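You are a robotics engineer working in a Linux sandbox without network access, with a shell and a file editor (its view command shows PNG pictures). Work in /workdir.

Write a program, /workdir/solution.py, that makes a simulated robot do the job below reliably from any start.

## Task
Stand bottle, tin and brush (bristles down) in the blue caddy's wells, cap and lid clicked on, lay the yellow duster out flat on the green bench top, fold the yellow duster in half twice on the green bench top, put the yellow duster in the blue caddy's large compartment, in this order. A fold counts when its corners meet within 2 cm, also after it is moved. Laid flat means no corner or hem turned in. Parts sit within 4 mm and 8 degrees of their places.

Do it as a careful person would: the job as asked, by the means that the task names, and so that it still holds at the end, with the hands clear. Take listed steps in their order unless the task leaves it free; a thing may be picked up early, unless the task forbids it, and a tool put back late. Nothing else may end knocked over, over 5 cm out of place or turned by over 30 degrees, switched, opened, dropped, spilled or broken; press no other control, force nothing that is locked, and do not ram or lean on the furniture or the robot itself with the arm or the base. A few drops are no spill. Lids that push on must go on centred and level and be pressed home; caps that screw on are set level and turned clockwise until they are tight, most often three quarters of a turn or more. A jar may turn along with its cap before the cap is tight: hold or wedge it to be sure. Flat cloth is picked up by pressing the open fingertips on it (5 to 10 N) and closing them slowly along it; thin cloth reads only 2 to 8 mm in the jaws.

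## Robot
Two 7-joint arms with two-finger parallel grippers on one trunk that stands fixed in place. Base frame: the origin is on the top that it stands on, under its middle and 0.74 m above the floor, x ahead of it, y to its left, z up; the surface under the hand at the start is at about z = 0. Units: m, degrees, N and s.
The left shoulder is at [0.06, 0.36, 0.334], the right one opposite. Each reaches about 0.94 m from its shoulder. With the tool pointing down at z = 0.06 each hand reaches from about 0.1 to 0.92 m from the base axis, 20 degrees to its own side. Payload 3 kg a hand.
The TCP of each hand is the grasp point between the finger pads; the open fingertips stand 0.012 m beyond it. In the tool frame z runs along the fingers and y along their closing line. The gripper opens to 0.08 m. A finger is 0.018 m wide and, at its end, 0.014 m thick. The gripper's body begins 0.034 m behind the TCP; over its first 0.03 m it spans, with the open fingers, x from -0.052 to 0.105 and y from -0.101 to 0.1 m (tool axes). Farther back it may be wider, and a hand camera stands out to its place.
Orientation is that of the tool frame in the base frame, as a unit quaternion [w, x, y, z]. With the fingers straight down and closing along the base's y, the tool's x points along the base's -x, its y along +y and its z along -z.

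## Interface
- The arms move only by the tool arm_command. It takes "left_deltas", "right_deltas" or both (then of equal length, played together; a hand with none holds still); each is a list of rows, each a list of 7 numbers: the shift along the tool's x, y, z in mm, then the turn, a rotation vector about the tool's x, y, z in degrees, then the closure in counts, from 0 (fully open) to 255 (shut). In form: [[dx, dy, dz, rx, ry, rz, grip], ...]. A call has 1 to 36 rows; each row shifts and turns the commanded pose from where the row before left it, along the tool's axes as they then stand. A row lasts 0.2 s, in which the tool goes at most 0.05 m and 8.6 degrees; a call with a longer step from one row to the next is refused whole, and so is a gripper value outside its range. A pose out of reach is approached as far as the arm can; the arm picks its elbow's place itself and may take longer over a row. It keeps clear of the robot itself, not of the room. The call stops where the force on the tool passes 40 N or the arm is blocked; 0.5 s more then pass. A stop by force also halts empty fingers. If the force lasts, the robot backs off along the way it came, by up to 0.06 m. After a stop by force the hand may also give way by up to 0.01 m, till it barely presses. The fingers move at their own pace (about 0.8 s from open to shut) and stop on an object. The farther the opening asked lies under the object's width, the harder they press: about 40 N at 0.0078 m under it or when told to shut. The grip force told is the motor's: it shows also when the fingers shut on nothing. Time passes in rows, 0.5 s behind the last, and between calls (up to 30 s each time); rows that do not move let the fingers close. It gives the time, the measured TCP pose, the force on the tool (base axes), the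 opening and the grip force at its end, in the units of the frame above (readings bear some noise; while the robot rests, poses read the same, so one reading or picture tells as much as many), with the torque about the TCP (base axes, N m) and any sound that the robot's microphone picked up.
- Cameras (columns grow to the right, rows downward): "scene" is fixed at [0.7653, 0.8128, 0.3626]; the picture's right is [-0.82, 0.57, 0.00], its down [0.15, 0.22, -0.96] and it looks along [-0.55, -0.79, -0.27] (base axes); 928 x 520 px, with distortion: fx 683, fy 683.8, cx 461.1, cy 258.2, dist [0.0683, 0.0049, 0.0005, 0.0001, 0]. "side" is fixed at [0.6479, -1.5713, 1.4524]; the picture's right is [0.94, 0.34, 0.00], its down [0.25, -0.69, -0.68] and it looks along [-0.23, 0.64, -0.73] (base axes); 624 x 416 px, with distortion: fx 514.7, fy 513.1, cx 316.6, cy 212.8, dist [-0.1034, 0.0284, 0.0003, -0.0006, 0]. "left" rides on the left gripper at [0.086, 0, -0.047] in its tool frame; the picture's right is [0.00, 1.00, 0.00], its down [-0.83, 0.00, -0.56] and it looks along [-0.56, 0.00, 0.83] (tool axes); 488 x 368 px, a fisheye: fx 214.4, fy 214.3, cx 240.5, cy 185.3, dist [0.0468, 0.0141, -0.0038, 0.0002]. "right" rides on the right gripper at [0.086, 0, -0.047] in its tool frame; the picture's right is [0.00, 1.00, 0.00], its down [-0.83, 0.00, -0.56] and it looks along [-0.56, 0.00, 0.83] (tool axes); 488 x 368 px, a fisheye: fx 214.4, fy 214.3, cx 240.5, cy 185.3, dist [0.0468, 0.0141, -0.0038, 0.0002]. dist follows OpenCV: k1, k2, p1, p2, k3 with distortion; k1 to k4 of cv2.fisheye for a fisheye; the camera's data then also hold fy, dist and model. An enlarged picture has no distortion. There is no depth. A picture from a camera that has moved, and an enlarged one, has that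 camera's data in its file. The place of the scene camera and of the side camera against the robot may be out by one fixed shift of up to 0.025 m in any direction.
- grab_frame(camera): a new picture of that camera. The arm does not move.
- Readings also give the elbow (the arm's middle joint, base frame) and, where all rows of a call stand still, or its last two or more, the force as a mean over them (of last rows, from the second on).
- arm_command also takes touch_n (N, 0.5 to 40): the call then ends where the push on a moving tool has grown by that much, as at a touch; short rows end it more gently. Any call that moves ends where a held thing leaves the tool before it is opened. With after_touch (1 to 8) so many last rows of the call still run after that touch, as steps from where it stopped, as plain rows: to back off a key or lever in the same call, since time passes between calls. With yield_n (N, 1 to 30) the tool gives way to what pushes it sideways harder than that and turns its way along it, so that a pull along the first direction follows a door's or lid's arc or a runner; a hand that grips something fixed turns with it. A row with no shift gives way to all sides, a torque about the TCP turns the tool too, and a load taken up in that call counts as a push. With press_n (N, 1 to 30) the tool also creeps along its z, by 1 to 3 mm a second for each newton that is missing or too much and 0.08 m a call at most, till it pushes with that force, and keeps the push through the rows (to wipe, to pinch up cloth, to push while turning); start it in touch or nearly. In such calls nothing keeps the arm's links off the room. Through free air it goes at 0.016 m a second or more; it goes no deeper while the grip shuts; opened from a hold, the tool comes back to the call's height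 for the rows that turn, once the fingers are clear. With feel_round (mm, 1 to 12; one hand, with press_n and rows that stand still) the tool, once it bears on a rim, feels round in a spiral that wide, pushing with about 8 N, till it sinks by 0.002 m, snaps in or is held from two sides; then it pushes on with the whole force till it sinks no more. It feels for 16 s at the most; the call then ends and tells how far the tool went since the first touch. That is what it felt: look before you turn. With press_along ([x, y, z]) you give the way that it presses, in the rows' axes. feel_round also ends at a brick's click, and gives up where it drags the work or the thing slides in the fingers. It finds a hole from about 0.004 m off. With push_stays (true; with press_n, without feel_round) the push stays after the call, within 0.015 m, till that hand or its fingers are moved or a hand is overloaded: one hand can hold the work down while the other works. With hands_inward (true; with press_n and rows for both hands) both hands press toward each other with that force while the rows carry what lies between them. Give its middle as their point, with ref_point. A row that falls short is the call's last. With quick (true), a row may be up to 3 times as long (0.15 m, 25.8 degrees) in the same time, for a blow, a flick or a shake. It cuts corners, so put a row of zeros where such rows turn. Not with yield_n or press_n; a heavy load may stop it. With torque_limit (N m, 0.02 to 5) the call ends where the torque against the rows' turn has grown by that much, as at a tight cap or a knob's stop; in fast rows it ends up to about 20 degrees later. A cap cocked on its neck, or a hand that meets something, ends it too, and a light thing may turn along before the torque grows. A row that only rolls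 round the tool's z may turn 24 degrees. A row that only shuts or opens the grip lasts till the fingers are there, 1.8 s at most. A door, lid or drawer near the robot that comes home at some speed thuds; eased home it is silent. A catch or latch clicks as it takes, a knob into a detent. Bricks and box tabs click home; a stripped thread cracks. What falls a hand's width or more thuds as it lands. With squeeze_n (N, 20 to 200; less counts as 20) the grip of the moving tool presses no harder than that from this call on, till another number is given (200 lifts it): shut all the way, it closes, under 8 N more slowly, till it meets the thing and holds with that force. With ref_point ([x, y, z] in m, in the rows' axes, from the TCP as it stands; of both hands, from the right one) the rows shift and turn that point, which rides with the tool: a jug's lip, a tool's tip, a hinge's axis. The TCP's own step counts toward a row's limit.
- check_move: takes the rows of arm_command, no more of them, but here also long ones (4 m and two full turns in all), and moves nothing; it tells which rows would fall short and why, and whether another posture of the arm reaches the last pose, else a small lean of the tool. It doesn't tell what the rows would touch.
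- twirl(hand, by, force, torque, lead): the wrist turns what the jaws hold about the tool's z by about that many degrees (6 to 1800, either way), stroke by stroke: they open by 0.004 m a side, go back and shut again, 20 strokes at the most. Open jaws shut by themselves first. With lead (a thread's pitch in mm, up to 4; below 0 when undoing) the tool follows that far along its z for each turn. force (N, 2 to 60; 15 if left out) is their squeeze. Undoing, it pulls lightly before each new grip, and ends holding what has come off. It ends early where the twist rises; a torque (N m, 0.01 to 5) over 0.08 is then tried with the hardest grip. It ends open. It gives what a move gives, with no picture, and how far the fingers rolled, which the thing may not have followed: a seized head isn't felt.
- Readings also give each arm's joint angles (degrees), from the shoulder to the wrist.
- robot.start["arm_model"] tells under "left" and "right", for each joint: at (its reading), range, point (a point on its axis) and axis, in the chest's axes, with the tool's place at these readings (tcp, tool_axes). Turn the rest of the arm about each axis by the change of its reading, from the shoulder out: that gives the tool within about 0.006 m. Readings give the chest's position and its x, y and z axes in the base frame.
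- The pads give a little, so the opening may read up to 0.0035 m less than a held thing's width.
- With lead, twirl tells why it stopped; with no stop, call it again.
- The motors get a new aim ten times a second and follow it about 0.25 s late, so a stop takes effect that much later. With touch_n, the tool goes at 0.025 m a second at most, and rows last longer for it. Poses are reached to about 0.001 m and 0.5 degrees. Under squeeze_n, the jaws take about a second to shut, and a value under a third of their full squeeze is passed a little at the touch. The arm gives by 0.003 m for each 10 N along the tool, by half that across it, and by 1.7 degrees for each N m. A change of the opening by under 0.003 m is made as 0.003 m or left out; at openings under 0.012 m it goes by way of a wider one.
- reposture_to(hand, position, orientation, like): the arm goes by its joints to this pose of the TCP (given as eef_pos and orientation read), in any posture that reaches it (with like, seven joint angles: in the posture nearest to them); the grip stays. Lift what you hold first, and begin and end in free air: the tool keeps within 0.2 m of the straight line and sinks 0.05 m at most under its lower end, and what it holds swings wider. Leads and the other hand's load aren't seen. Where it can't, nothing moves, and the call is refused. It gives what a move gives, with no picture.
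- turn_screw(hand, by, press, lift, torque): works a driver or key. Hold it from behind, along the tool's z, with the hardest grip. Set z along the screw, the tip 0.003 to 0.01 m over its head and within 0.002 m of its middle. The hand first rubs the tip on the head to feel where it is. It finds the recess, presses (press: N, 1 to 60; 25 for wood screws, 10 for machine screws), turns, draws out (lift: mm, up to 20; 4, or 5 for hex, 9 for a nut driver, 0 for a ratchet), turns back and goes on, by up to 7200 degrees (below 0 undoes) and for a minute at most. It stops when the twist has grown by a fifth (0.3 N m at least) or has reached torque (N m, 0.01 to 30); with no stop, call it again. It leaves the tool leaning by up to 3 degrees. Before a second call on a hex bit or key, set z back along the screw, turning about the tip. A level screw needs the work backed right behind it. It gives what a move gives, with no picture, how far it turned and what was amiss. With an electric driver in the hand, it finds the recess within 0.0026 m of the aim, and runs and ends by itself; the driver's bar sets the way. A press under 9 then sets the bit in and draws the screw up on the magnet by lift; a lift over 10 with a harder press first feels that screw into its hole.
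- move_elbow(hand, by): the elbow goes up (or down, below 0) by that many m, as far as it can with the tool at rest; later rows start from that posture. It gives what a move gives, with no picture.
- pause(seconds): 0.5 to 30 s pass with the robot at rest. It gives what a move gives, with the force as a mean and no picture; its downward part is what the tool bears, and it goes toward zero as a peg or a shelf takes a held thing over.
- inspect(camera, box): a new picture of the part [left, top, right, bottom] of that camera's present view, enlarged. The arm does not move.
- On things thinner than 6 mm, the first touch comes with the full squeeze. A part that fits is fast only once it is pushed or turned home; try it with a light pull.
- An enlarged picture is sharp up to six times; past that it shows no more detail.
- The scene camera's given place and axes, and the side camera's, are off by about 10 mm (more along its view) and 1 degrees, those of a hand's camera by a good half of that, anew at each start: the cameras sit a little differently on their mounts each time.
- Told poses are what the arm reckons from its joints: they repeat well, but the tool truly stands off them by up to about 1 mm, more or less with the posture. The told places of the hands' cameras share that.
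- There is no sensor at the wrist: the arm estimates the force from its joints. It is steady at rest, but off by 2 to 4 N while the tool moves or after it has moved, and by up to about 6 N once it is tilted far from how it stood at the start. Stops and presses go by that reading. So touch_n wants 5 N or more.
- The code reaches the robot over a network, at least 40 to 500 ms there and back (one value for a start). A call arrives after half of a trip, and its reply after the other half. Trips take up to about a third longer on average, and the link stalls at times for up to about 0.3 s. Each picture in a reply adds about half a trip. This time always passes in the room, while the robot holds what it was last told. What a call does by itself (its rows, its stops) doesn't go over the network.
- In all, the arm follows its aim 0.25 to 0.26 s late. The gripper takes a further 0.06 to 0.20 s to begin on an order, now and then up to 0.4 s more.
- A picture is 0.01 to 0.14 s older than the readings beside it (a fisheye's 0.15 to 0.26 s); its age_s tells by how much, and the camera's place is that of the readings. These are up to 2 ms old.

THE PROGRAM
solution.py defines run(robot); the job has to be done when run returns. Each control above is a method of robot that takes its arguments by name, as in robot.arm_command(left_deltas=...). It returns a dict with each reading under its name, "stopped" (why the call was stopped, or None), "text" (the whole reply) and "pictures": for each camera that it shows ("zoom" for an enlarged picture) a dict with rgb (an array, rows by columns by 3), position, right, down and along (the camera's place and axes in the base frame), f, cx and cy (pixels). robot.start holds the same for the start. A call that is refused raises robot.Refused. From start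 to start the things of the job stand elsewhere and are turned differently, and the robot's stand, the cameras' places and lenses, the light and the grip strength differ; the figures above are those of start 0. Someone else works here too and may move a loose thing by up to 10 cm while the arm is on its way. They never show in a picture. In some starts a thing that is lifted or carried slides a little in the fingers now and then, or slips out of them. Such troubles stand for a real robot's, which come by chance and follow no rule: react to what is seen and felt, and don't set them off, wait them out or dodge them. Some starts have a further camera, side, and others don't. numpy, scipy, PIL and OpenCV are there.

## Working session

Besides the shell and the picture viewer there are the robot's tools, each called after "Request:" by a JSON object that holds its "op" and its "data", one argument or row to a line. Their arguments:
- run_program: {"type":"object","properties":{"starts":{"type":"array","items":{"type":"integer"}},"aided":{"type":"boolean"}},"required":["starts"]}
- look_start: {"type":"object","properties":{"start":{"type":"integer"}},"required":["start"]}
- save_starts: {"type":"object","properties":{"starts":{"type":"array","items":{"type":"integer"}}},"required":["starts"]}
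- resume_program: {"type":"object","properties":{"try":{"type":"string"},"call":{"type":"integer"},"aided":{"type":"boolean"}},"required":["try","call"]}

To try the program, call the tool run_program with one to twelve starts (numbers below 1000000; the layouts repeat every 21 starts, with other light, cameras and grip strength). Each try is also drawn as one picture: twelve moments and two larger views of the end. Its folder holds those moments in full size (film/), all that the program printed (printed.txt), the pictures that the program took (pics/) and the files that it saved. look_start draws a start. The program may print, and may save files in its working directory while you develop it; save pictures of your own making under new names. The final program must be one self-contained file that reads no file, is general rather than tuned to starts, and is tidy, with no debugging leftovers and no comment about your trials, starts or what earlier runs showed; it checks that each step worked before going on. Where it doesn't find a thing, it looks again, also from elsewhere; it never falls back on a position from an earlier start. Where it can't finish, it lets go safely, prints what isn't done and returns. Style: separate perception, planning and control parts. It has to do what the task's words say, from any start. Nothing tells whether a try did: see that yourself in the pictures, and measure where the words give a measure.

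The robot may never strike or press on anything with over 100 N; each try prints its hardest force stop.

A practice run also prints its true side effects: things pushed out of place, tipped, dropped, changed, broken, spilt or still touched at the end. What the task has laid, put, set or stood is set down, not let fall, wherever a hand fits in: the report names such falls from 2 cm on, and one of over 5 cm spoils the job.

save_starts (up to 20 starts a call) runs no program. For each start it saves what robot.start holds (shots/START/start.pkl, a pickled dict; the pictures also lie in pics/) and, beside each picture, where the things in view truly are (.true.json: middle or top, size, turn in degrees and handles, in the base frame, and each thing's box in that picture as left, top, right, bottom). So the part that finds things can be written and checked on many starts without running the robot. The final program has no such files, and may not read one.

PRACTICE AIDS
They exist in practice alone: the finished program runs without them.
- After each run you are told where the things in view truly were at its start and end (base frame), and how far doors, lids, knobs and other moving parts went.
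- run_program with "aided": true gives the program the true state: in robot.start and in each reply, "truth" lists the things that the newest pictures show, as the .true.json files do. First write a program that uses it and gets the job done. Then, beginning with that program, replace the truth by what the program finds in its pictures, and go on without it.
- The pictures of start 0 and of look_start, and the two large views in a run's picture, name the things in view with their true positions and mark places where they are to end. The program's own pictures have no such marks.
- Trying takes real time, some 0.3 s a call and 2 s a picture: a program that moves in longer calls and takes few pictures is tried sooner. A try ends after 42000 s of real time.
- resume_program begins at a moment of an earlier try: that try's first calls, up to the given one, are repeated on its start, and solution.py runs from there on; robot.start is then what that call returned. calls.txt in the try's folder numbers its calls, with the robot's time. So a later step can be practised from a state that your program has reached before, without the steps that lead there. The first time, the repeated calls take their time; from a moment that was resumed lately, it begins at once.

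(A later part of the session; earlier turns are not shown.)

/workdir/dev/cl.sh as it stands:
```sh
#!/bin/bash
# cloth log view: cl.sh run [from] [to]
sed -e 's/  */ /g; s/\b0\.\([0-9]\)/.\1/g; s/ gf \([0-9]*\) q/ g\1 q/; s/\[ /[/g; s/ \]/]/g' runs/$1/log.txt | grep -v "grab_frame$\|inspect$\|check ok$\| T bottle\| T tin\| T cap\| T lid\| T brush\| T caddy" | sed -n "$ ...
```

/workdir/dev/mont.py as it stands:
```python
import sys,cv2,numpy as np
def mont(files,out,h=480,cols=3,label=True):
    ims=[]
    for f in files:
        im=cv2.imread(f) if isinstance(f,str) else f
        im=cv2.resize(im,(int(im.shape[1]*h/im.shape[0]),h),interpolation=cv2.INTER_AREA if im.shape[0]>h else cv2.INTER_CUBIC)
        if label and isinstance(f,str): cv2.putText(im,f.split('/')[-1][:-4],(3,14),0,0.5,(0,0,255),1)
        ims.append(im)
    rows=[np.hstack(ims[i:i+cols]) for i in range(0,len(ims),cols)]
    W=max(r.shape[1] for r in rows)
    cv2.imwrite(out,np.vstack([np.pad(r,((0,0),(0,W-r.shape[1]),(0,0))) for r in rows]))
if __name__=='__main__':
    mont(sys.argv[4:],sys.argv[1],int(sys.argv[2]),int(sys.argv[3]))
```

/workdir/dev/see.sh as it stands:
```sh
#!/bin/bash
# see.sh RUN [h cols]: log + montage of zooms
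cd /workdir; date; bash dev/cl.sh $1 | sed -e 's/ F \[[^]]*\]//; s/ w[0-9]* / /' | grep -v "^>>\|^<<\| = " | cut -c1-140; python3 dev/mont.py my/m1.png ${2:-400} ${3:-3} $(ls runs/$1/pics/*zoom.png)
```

Request:
{"op": "resume_program", "data": {
  "try": "032_start8",
  "call": 66,
  "aided": true
}}

```text
start 8: the program ran to its end; ended at 180 s after 24 calls; force stops 0; side effects: none; picture: runs/035_start8/film.png
truly, at the start (base frame, m): spray bottle middle [0.05, 0.149, 0.051], turned 134.0 degrees; polish tin middle [0.136, 0.182, 0.025], turned 134.0 degrees; grille brush middle [0.241, 0.283, 0.025], turned 134.0 degrees; teal cap middle [0.106, 0.105, 0.02], turned 134.0 degrees; red lid middle [0.194, 0.238, 0.014], turned 134.0 degrees; yellow duster middle [0.354, -0.015, 0.019], its own corners [[0.332, -0.123, 0.001], [0.287, -0.022, 0.001], [0.302, -0.011, 0.013], [0.46, -0.025, 0.001]], 25% lying open; green bench top top [0.247, -0.177, 0.0], turned 135.0 degrees; blue caddy's large compartment top [0.636, -0.24, 0.004], turned 135.0 degrees; blue caddy middle [0.608, -0.269, 0.013], turned 135.0 degrees; care kit board middle [0.157, 0.203, 0.004], turned 134.0 degrees; side rail middle [0.476, -0.167, -0.172], turned -45.0 degrees
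truly, at the end (base frame, m): spray bottle middle [0.05, 0.149, 0.051], turned 134.0 degrees; polish tin middle [0.136, 0.182, 0.025], turned 134.0 degrees; grille brush middle [0.241, 0.283, 0.025], turned 134.0 degrees; teal cap middle [0.106, 0.105, 0.02], turned 134.0 degrees; red lid middle [0.194, 0.238, 0.014], turned 134.0 degrees; yellow duster middle [0.508, -0.05, 0.005], its own corners [[0.507, -0.153, 0.002], [0.5, -0.154, 0.001], [0.5, -0.147, 0.023], [0.485, -0.01, 0.017]], 26% lying open; green bench top top [0.247, -0.177, 0.0], turned 135.0 degrees; blue caddy's large compartment top [0.637, -0.241, 0.004], turned 135.0 degrees; care kit board middle [0.157, 0.203, 0.004], turned 134.0 degrees
truly, parts that move: brown postal box left front ear turns from 90 (shut) to 0 (open) degrees: -0 at the start, -0 to -0 on the way, -0 at the end; brown postal box inner wall turns from 90 (shut) to 0 (open) degrees: 0 at the start, 0 to 0 on the way, 0 at the end; brown postal box wall top turns from 90 (shut) to 0 (open) degrees: -0 at the start, -0 to -0 on the way, -0 at the end
```

```bash
cd /workdir && bash dev/see.sh 035_start8 400 4 | tail -n +6
```

```text
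 QUAD [[.17, .25], [.464, .25], [.472, .391], [.17, .394]] sides [294. 142. 302. 145.] dent 4 skew 5
{right:(.1829, .2816, .0170, 89.7614, 0, .0000, .0550), left:(.1824, .3822, .0189, -90.2386, -15, .0000, .0550)}
 #4 t148.3 l [.1823 .3811 .0597] [-90.4 -15.2 -.1] gap .0546 g0 q [129 -46 -115 147 -57 34 -72]
 #4 t148.3 r [.1832 .2807 .0601] [89.6 .3 .1] gap .0549 g0 q [57 23 1 135 -1 22 14]
 #5 t150.0 l [.1823 .3828 .0199] [-90.4 -15.2 -.2] gap .0546 g0 q [136 -49 -124 144 -64 31 -69]
 #5 t150.0 r [.1826 .2823 .0173] [89.7 -.1 0.] gap .0549 g0 q [57 30 1 133 -2 17 15]
 T duster [[.47, .254, .003], [.466, .248, .001], [.17, .248, .005], [.173, .252, .004]] open .5 .015
 #6 t152.8 l [.203 .3808 .0161] [-90. -14.9 -.2] gap .0129 g0 q [139 -51 -124 141 -63 32 -68]
 #6 t152.8 r [.2007 .2838 .0146] [90. -.6 -.1] gap .0126 g0 q [54 30 1 134 -2 16 12]
 T duster [[.466, .254, .003], [.461, .247, .001], [.186, .254, .016], [.179, .26, .009]] open .47 .018
 #7 t154.6 l [.207 .3806 .0158] [-90. -14.8 -.1] gap .0064 g12 q [140 -51 -124 140 -63 32 -68]
 #7 t154.6 r [.2053 .2834 .0144] [90.2 -.5 .1] gap .0062 g8 q [54 30 1 134 -2 16 12]
 T duster [[.466, .254, .003], [.461, .247, .001], [.201, .253, .016], [.181, .259, .009]] open .46 .02
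 #9 t158.2 l [.3219 .3796 .1095] [-90.2 -14.9 -.2] gap .0042 g28 q [145 -53 -112 124 -49 48 -72]
 #9 t158.2 r [.3193 .2814 .1075] [90.2 -.3 -0.] gap .0059 g6 q [42 14 0 139 0 26 -2]
 T duster [[.467, .253, .003], [.461, .247, .001], [.313, .249, .105], [.277, .337, .015]] open .3 .113
 T duster [[.467, .253, .003], [.461, .247, .001], [.313, .249, .105], [.278, .336, .015]] open .3 .113
 #11 t161.4 l [.4132 .3797 .0551] [-90. -15. 0.] gap .0042 g28 q [163 -64 -121 102 -49 51 -75]
 #11 t161.4 r [.4072 .282 .0541] [90.2 -.3 -0.] gap .0059 g6 q [33 24 -1 135 1 21 -14]
 T duster [[.467, .253, .003], [.462, .248, .001], [.401, .25, .052], [.337, .332, .021]] open .25 .058
 T duster [[.467, .253, .003], [.462, .248, .001], [.4, .249, .052], [.337, .332, .021]] open .25 .059
 #13 t163.8 l [.4375 .3804 .025] [-90. -15. 0.] gap .0045 g28 q [164 -75 -118 94 -59 57 -73]
 #13 t163.8 r [.4294 .2824 .0226] [90.2 -.7 -.1] gap .0039 g0 q [31 29 0 133 2 17 -17]
 T duster [[.466, .251, .003], [.462, .244, .001], [.425, .25, .016], [.349, .335, .017]] open .26 .029
 T duster [[.467, .25, .002], [.464, .245, .001], [.424, .249, .017], [.349, .335, .017]] open .26 .029
 #16 t167.4 l [.4668 .3804 .0243] [-90.2 -14.8 .4] gap .0599 g0 q [164 -91 -104 85 -76 71 -71]
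 #16 t167.4 r [.4595 .2816 .0226] [90. -.8 .1] gap .0599 g0 q [28 30 -1 132 2 18 -20]
 T duster [[.467, .25, .002], [.462, .245, .001], [.457, .25, .023], [.35, .336, .017]] open .26 .027
 #18 t169.9 l [.4665 .3804 .0695] [-90.1 -14.5 .3] gap .0602 g0 q [163 -85 -103 87 -70 72 -70]
 #18 t169.9 r [.4591 .2821 .07] [90. -.8 .2] gap .0599 g0 q [28 23 -1 133 1 23 -19]
 #20 t173.5 l [.0991 .5398 .2185] [-35.3 -.3 0.] gap .0801 g0 q [85 -66 -76 149 -66 77 -26]
 #20 t173.5 r [.2776 .3089 .3264] [132.1 20. -.2] gap .0801 g0 q [41 6 11 110 -12 81 -32]
 #21 t177.1 swing l [.1002 .5402 .2202] [-34.9 0. .2] gap .0801 g0 q [2 -16 5 154 2 42 -74]
 PAIRS 01:7/7 02:9/23 03:145/145 12:7/23 13:145/146 23:138/138 open .26
 QUAD [[.32, .256], [.459, .246], [.472, .392], [.332, .401]] sides [140. 147. 141. 145.] dent 4 skew 4
```

View /workdir/my/m1.png

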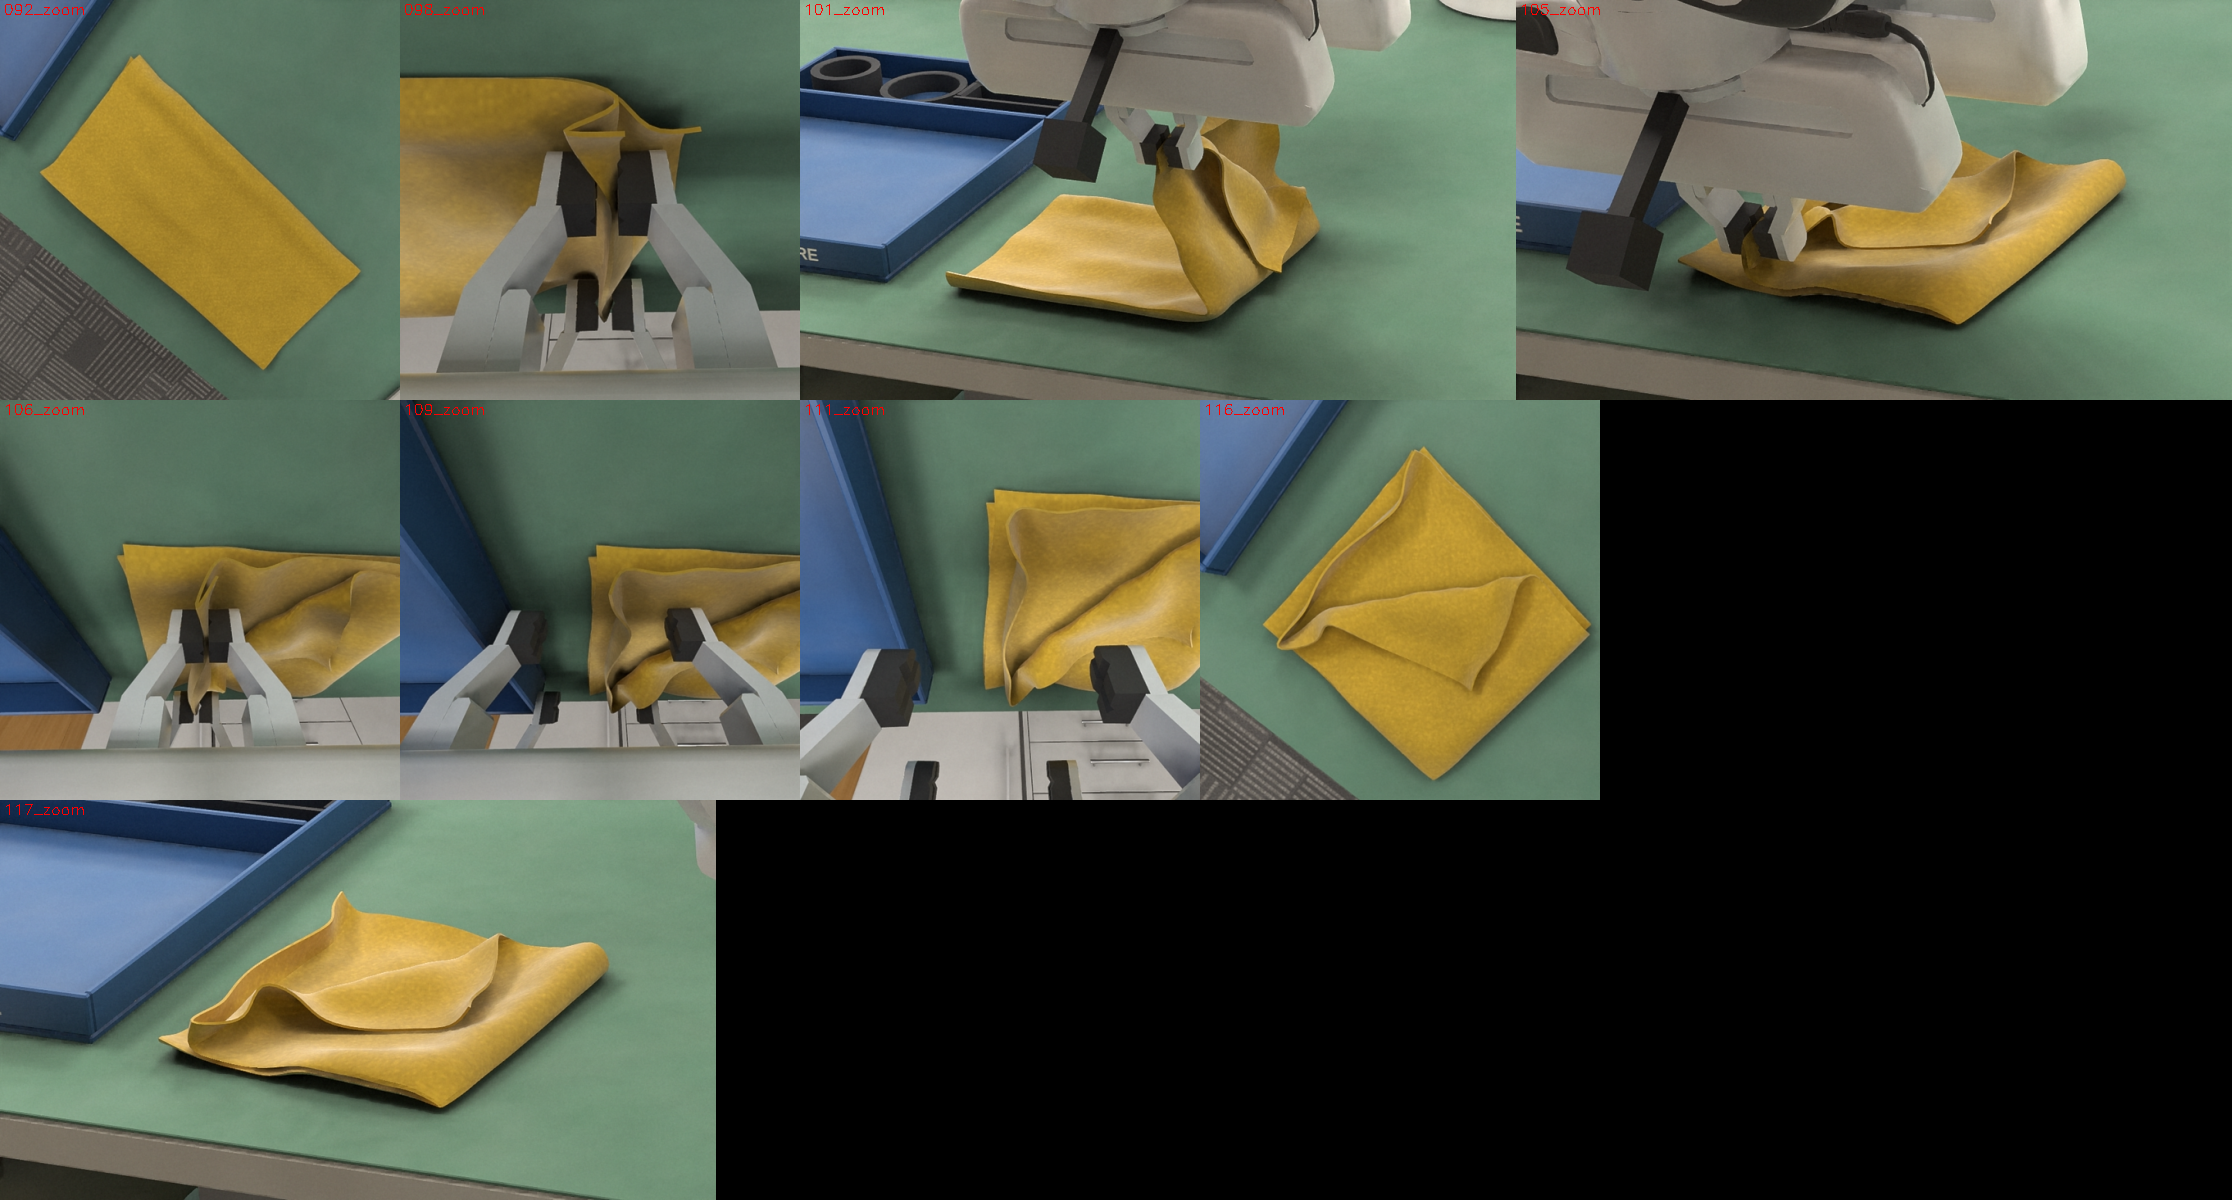

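```bash
cd /workdir && wc -l src/*.py dev/*.py && cat src/a_common.py && cat src/f_fold.py
```

```text
   148 src/a_common.py
   375 src/b_see.py
   319 src/c_plan.py
   153 src/d_control.py
   220 src/e_job.py
   140 src/f_fold.py
    15 dev/a1.py
    19 dev/a10.py
    22 dev/a11.py
    11 dev/a12.py
    17 dev/a13.py
    14 dev/a14.py
    13 dev/a15.py
    17 dev/a16.py
     7 dev/a17.py
    12 dev/a18.py
    13 dev/a2.py
     4 dev/a3.py
    28 dev/a4.py
    39 dev/a5.py
    24 dev/a6.py
    33 dev/a7.py
    12 dev/a8.py
    26 dev/a9.py
     7 dev/b1.py
    18 dev/b2.py
    16 dev/b3.py
    24 dev/cam0.py
    53 dev/clothhook.py
    51 dev/fit0.py
    55 dev/hook.py
    84 dev/lib0.py
   167 dev/lib1.py
    13 dev/mont.py
    31 dev/offline.py
    10 dev/oview.py
    37 dev/x26.py
     9 dev/x27.py
     7 dev/x29.py
    13 dev/x30.py
    20 dev/x31.py
     9 dev/x32.py
    13 dev/x33.py
    14 dev/x34.py
    20 dev/x35.py
  2352 total
"""Packs the panel-care kit into its caddy, then lays out, folds and stows the duster.

Everything is reckoned in the bench frame: the base frame turned so that u runs along the
bench and v across it.  Lengths are in metres, angles in degrees.
"""
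from collections import namedtuple
from itertools import chain, combinations, islice, product

import cv2
import numpy as np
from scipy.spatial import cKDTree
from scipy.spatial.transform import Rotation


# ======================================================================================
# Geometry and the shapes of things
# ======================================================================================

def turn(axes, *angles):
    """Rotation matrix of successive turns about the moving axes."""
    return Rotation.from_euler(axes, angles if len(angles) > 1 else angles[0], degrees=True).as_matrix()


def heading(angle):
    return np.array([np.cos(np.radians(angle)), np.sin(np.radians(angle))])


def bearing(vector):
    return float(np.degrees(np.arctan2(vector[1], vector[0])))


def wrap(angle, about=0.0, period=360.0):
    """The equivalent of an angle that is nearest to another."""
    return about + (angle - about + period / 2) % period - period / 2


def length(vector):
    return np.linalg.norm(vector, axis=-1)


def unit(vector):
    return vector / np.maximum(length(vector)[..., None], 1e-12)


def left_of(vector):
    """A level vector turned a quarter anticlockwise."""
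    return vector @ [[0, 1], [-1, 0]]


def ring(radius, z, count=96):
    return np.column_stack([radius * heading(np.arange(count) * 360 / count).T, np.full(count, z)])


def corners(half_u, half_v, z):
    return np.array([[half_u, half_v, z], [-half_u, half_v, z], [-half_u, -half_v, z], [half_u, -half_v, z]])


def lathe(*profile):
    """Points of a round body, from (radius, height) pairs."""
    return np.vstack([ring(radius, z) for radius, z in profile])


UP = np.array([0.0, 0.0, 1.0])
TO_BENCH = turn('Z', 45)
BENCH = (-0.29, 0.89, -0.34, 0.44)          # u and v limits of the bench top
HANDS = ('left', 'right')
FINGERS_DOWN = np.diag([-1.0, 1.0, -1.0])


def on_bench(point, margin=0.0):
    return BENCH[0] + margin < point[0] < BENCH[1] - margin and BENCH[2] + margin < point[1] < BENCH[3] - margin


class Pose(namedtuple('Pose', 'u v z yaw pitch roll gap', defaults=(0.0, 0.0, 0.08))):
    """A hand's pose.  At yaw 0 its camera is on the -u side and its jaws close along v;
    a positive pitch points the fingers toward the camera's side."""

    @property
    def point(self):
        return np.array(self[:3])

    @property
    def axes(self):
        return turn('Z', self.yaw) @ FINGERS_DOWN @ turn('XY', self.roll, self.pitch)

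    def but(self, **changes):
        return self._replace(**changes)

    def shifted(self, du=0.0, dv=0.0, dz=0.0):
        return self.but(u=self.u + du, v=self.v + dv, z=self.z + dz)


class Place(namedtuple('Place', 'u v z yaw tilt roll', defaults=(0.0, 0.0, 0.0))):
    """Where a thing's own frame is: its foot's middle, and how it is turned."""

    @property
    def point(self):
        return np.array(self[:3])

    @property
    def axes(self):
        return turn('ZYX', self.yaw, self.tilt, self.roll)

    def carry(self, points):
        return self.point + np.asarray(points) @ self.axes.T

    @property
    def upright(self):
        return self.tilt == 0 and self.roll == 0


CADDY_HALF, CADDY_FLOOR, CADDY_RIM = (0.110, 0.145), 0.004, 0.023
COMPARTMENT = (0.0, 0.040)                  # middle of the large compartment, in the caddy
BOARD_TOP = 0.008
DUSTER_SIDE = 0.296

# colour: the colour that a part is known by;  patch: points of the surface of that colour
# hull: points of the whole part;  width: across the jaws;  grip: height of the grasp point
# well: its place in the caddy;  seat: height of its foot there;  mouth: height where it enters
# host: the part that it clicks on to
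Part = namedtuple('Part', 'colour patch hull width height grip well seat mouth host', defaults=(None,))

CAP_HULL = lathe((0.0125, 0.0), (0.0125, 0.0225))
LID_HULL = lathe((0.025, 0.0), (0.025, 0.0125))
BRUSH_BACK = np.vstack([corners(0.0335, 0.0095, 0.017), corners(0.035, 0.009, 0.019), corners(0.033, 0.011, 0.019),
                        corners(0.035, 0.009, 0.031), corners(0.033, 0.011, 0.031), corners(0.032, 0.008, 0.034)])
PARTS = {
    'bottle': Part('teal', lathe((0.0169, 0.0295), (0.0169, 0.0552)),
                   lathe((0.017, 0.0), (0.017, 0.063), (0.0095, 0.079), (0.005, 0.086)),
                   0.034, 0.086, 0.052, (0.074, -0.103), CADDY_FLOOR, 0.026),
    'tin': Part('cream', ring(0.0205, 0.0338), lathe((0.024, 0.0), (0.024, 0.034)),
                0.048, 0.034, 0.036, (0.012, -0.103), CADDY_FLOOR, 0.018),
    'brush': Part('wood', BRUSH_BACK, np.vstack([BRUSH_BACK, corners(0.032, 0.009, 0.0)]),
                  0.022, 0.034, 0.034, (-0.062, -0.103), CADDY_FLOOR, 0.020),
    'cap': Part('teal', CAP_HULL, CAP_HULL, 0.026, 0.023, 0.0165, (0.074, -0.103), 0.0725, 0.090, 'bottle'),
    'lid': Part('red', LID_HULL, LID_HULL, 0.050, 0.013, 0.0160, (0.012, -0.103), 0.030, 0.038, 'tin'),
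}


def seat_of(name, caddy):
    """The place where a part is to end."""
    return Place(*caddy.carry([*PARTS[name].well, PARTS[name].seat]), caddy.yaw)


def in_caddy(point, caddy, margin=0.0):
    return (np.abs((point - caddy.point) @ caddy.axes)[:2] < np.add(CADDY_HALF, margin)).all()


class Folder:
    """Lays the duster out, folds it twice and puts it in the caddy."""
    ASIDE = Pose(0.10, 0.54, 0.22, -35)

    def __init__(self, station):
        self.station, self.arms, self.eye, self.scene = station, station.arms, station.eye, station.scene
        self.lays = plan_lays(self.scene.caddy)
        self.outline = None

    # ---- looking

    def stand_back(self, near):
        """Takes the left hand aside and the right hand's camera over a point, with both elbows up."""
        poses = {'left': self.ASIDE, 'right': self.eye.over(*near, 0.40, min(135, self.scene.easy_yaw(np.append(near, 0))))}
        paths = {}
        for hand, pose in poses.items():
            here = self.arms.pose(hand)
            paths[hand] = [here if here.z > 0.1 else here.shifted(*-0.03 * heading(here.yaw)).but(z=0.12), pose]
        arrived = self.arms.move(paths, FAST, rest=2)
        for hand, pose in poses.items():
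            if not (arrived and self.arms.elbow_is_up(hand)):
                self.arms.swing_out(hand, pose, 10)

    def look(self, z=0.002, near=None):
        """Sights the duster from above.  Returns the four sides that fit it best."""
        near = self.lays.spot if near is None else near
        for attempt in range(3):
            self.stand_back(near)
            pictures = chain([self.eye.look()], self.station.lookouts())
            self.outline = next((outline for outline in (duster_outline(picture, z) for picture in pictures)
                                 if outline is not None), None)
            if self.outline is None:
                break
            middle = middle_of(self.outline)
            if length(middle - near) < 0.10 or attempt == 2:
                radius = length(self.outline - middle).max() + 0.015
                close = duster_outline(self.eye.zoom(np.append(middle, z), radius), z)
                self.outline = self.outline if close is None else close
                return fit_quad(self.outline)
            near = middle
        raise Stuck('the duster was not found')

    # ---- the moves that the steps are made of

    def approach(self, grips):
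        """The hands' paths to just above their grips, each coming from its own side."""
        return {hand: [grip.shifted(*-0.05 * heading(grip.yaw)).but(z=0.14), grip.but(z=0.06)]
                for hand, grip in grips.items()}

    def reach(self, grips):
        """Brings the hands over their grips; False if they can't get there or the duster has moved."""
        return (self.arms.move(self.approach(grips), FAST, rest=1)
                and not duster_is_gone(self.eye.look(), self.outline))

    def take(self, grips, force=7):
        return self.arms.move(grips, GENTLE) and self.arms.pinch(list(grips), force)

    def let_go(self, hands):
        """Opens the jaws a little and draws the hands back along their fingers."""
        poses = {hand: self.arms.pose(hand).but(gap=0.034) for hand in hands}
        self.arms.move({hand: [pose, pose.shifted(*-0.045 * pose.axes[:, 2])] for hand, pose in poses.items()}, GENTLE)
        return False

    def lay_down(self, hands, spacing, lay):
        """Hangs the held cloth, lays it along the bench and lets go.  False if it slipped on the way."""
        up, down = laying_paths(self.scene, {hand: self.arms.pose(hand) for hand in hands}, spacing, lay)
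        rising, sinking = (BRISK, STEADY) if lay.profile is WHOLE else (STEADY, GENTLE)
        whole = self.arms.move(up, rising, rest=2) and self.arms.move(down, sinking)
        if not whole:
            self.set_down(hands)
        whole = whole and self.arms.hold_cloth(hands)
        self.let_go(hands)
        return whole

    def set_down(self, hands):
        """Lowers whatever the hands still hold, drawing it out across the middle of the work space."""
        poses = {hand: self.arms.pose(hand) for hand in hands}
        middle, spot = np.mean([pose.point for pose in poses.values()], axis=0), self.lays.spot
        shift = spot + (0, min(0.4 * middle[2], 0.12) * np.sign(spot[1] - middle[1])) - middle[:2]
        self.arms.move({hand: pose.shifted(*shift).but(z=0.03) for hand, pose in poses.items()}, STEADY)

    def slide(self, strokes):
        """Presses shut fingertips on the cloth and shifts each by its stroke."""
        paths = self.approach({hand: tip for hand, (tip, _) in strokes.items()})
        if self.arms.move(paths, FAST, rest=1):
            for hand, (tip, stroke) in strokes.items():
                drawn = [tip.shifted(*share * stroke, -0.0042) for share in (0, 0, 0.25, 0.5, 0.75, 1, 1)]
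                paths[hand] = [tip.shifted(dz=0.003), *drawn, drawn[-1].but(z=0.04)]
            self.arms.move(paths, STEADY)

    # ---- the steps

    def spread(self, lay):
        """Hangs the duster by two corners and lays it down."""
        for grips, spacing in spreading_grips(self.scene, self.outline):
            if self.arms.can_move({hand: path + [grips[hand]] for hand, path in self.approach(grips).items()}):
                if self.reach(grips) and self.take(grips):
                    return self.lay_down(list(grips), spacing, lay)
                return self.let_go(list(grips))
        return False

    def lay_out(self):
        """Spreads the duster till it lies flat and square.  Returns its sides."""
        spreads, strokes = 0, 0
        for _ in range(16):
            quad = self.look()
            if is_flat(quad) and (abs(skew(quad)) < 0.007 or strokes > 3):
                return quad
            if is_flat(quad):
                self.slide(squaring_strokes(self.scene, quad))
            elif is_spread(quad) and spreads > 1 and strokes == 0:
                self.slide(smoothing_strokes(self.scene, quad, self.lays.spreads[(spreads - 1) % 2].way))
            else:
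                spreads += self.spread(self.lays.spreads[spreads % 2])
                strokes = -1
            strokes += 1
        raise Stuck('the duster could not be laid flat')

    def fold_once(self, quad):
        grips = crease_grips(self.scene, quad, 1, (0.021, 0.021), 0.04, 0.004)
        if self.reach(grips) and self.take(grips):
            return self.lay_down(HANDS, None, self.lays.first_fold)
        return self.let_go(HANDS)

    def fold_again(self, quad):
        """The pinch at the first crease comes first and is lifted, so that both layers rise into the other."""
        grips = crease_grips(self.scene, quad, 0, (0.017, 0.021), 0.07, 0.005)
        if (self.reach(grips) and self.take({'left': grips['left']}, 10)
                and self.arms.move({'left': self.arms.pose('left').shifted(dz=0.02)}, GENTLE)
                and self.take({'right': grips['right']}, 10)):
            return self.lay_down(HANDS, None, self.lays.second_fold)
        return self.let_go(HANDS)

    def shift_bundle(self, quad, lay):
        grips = bundle_grip(self.scene, quad)
        if self.reach(grips) and self.take(grips):
            return self.lay_down(['right'], 0.0, lay)
        return self.let_go(['right'])
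```

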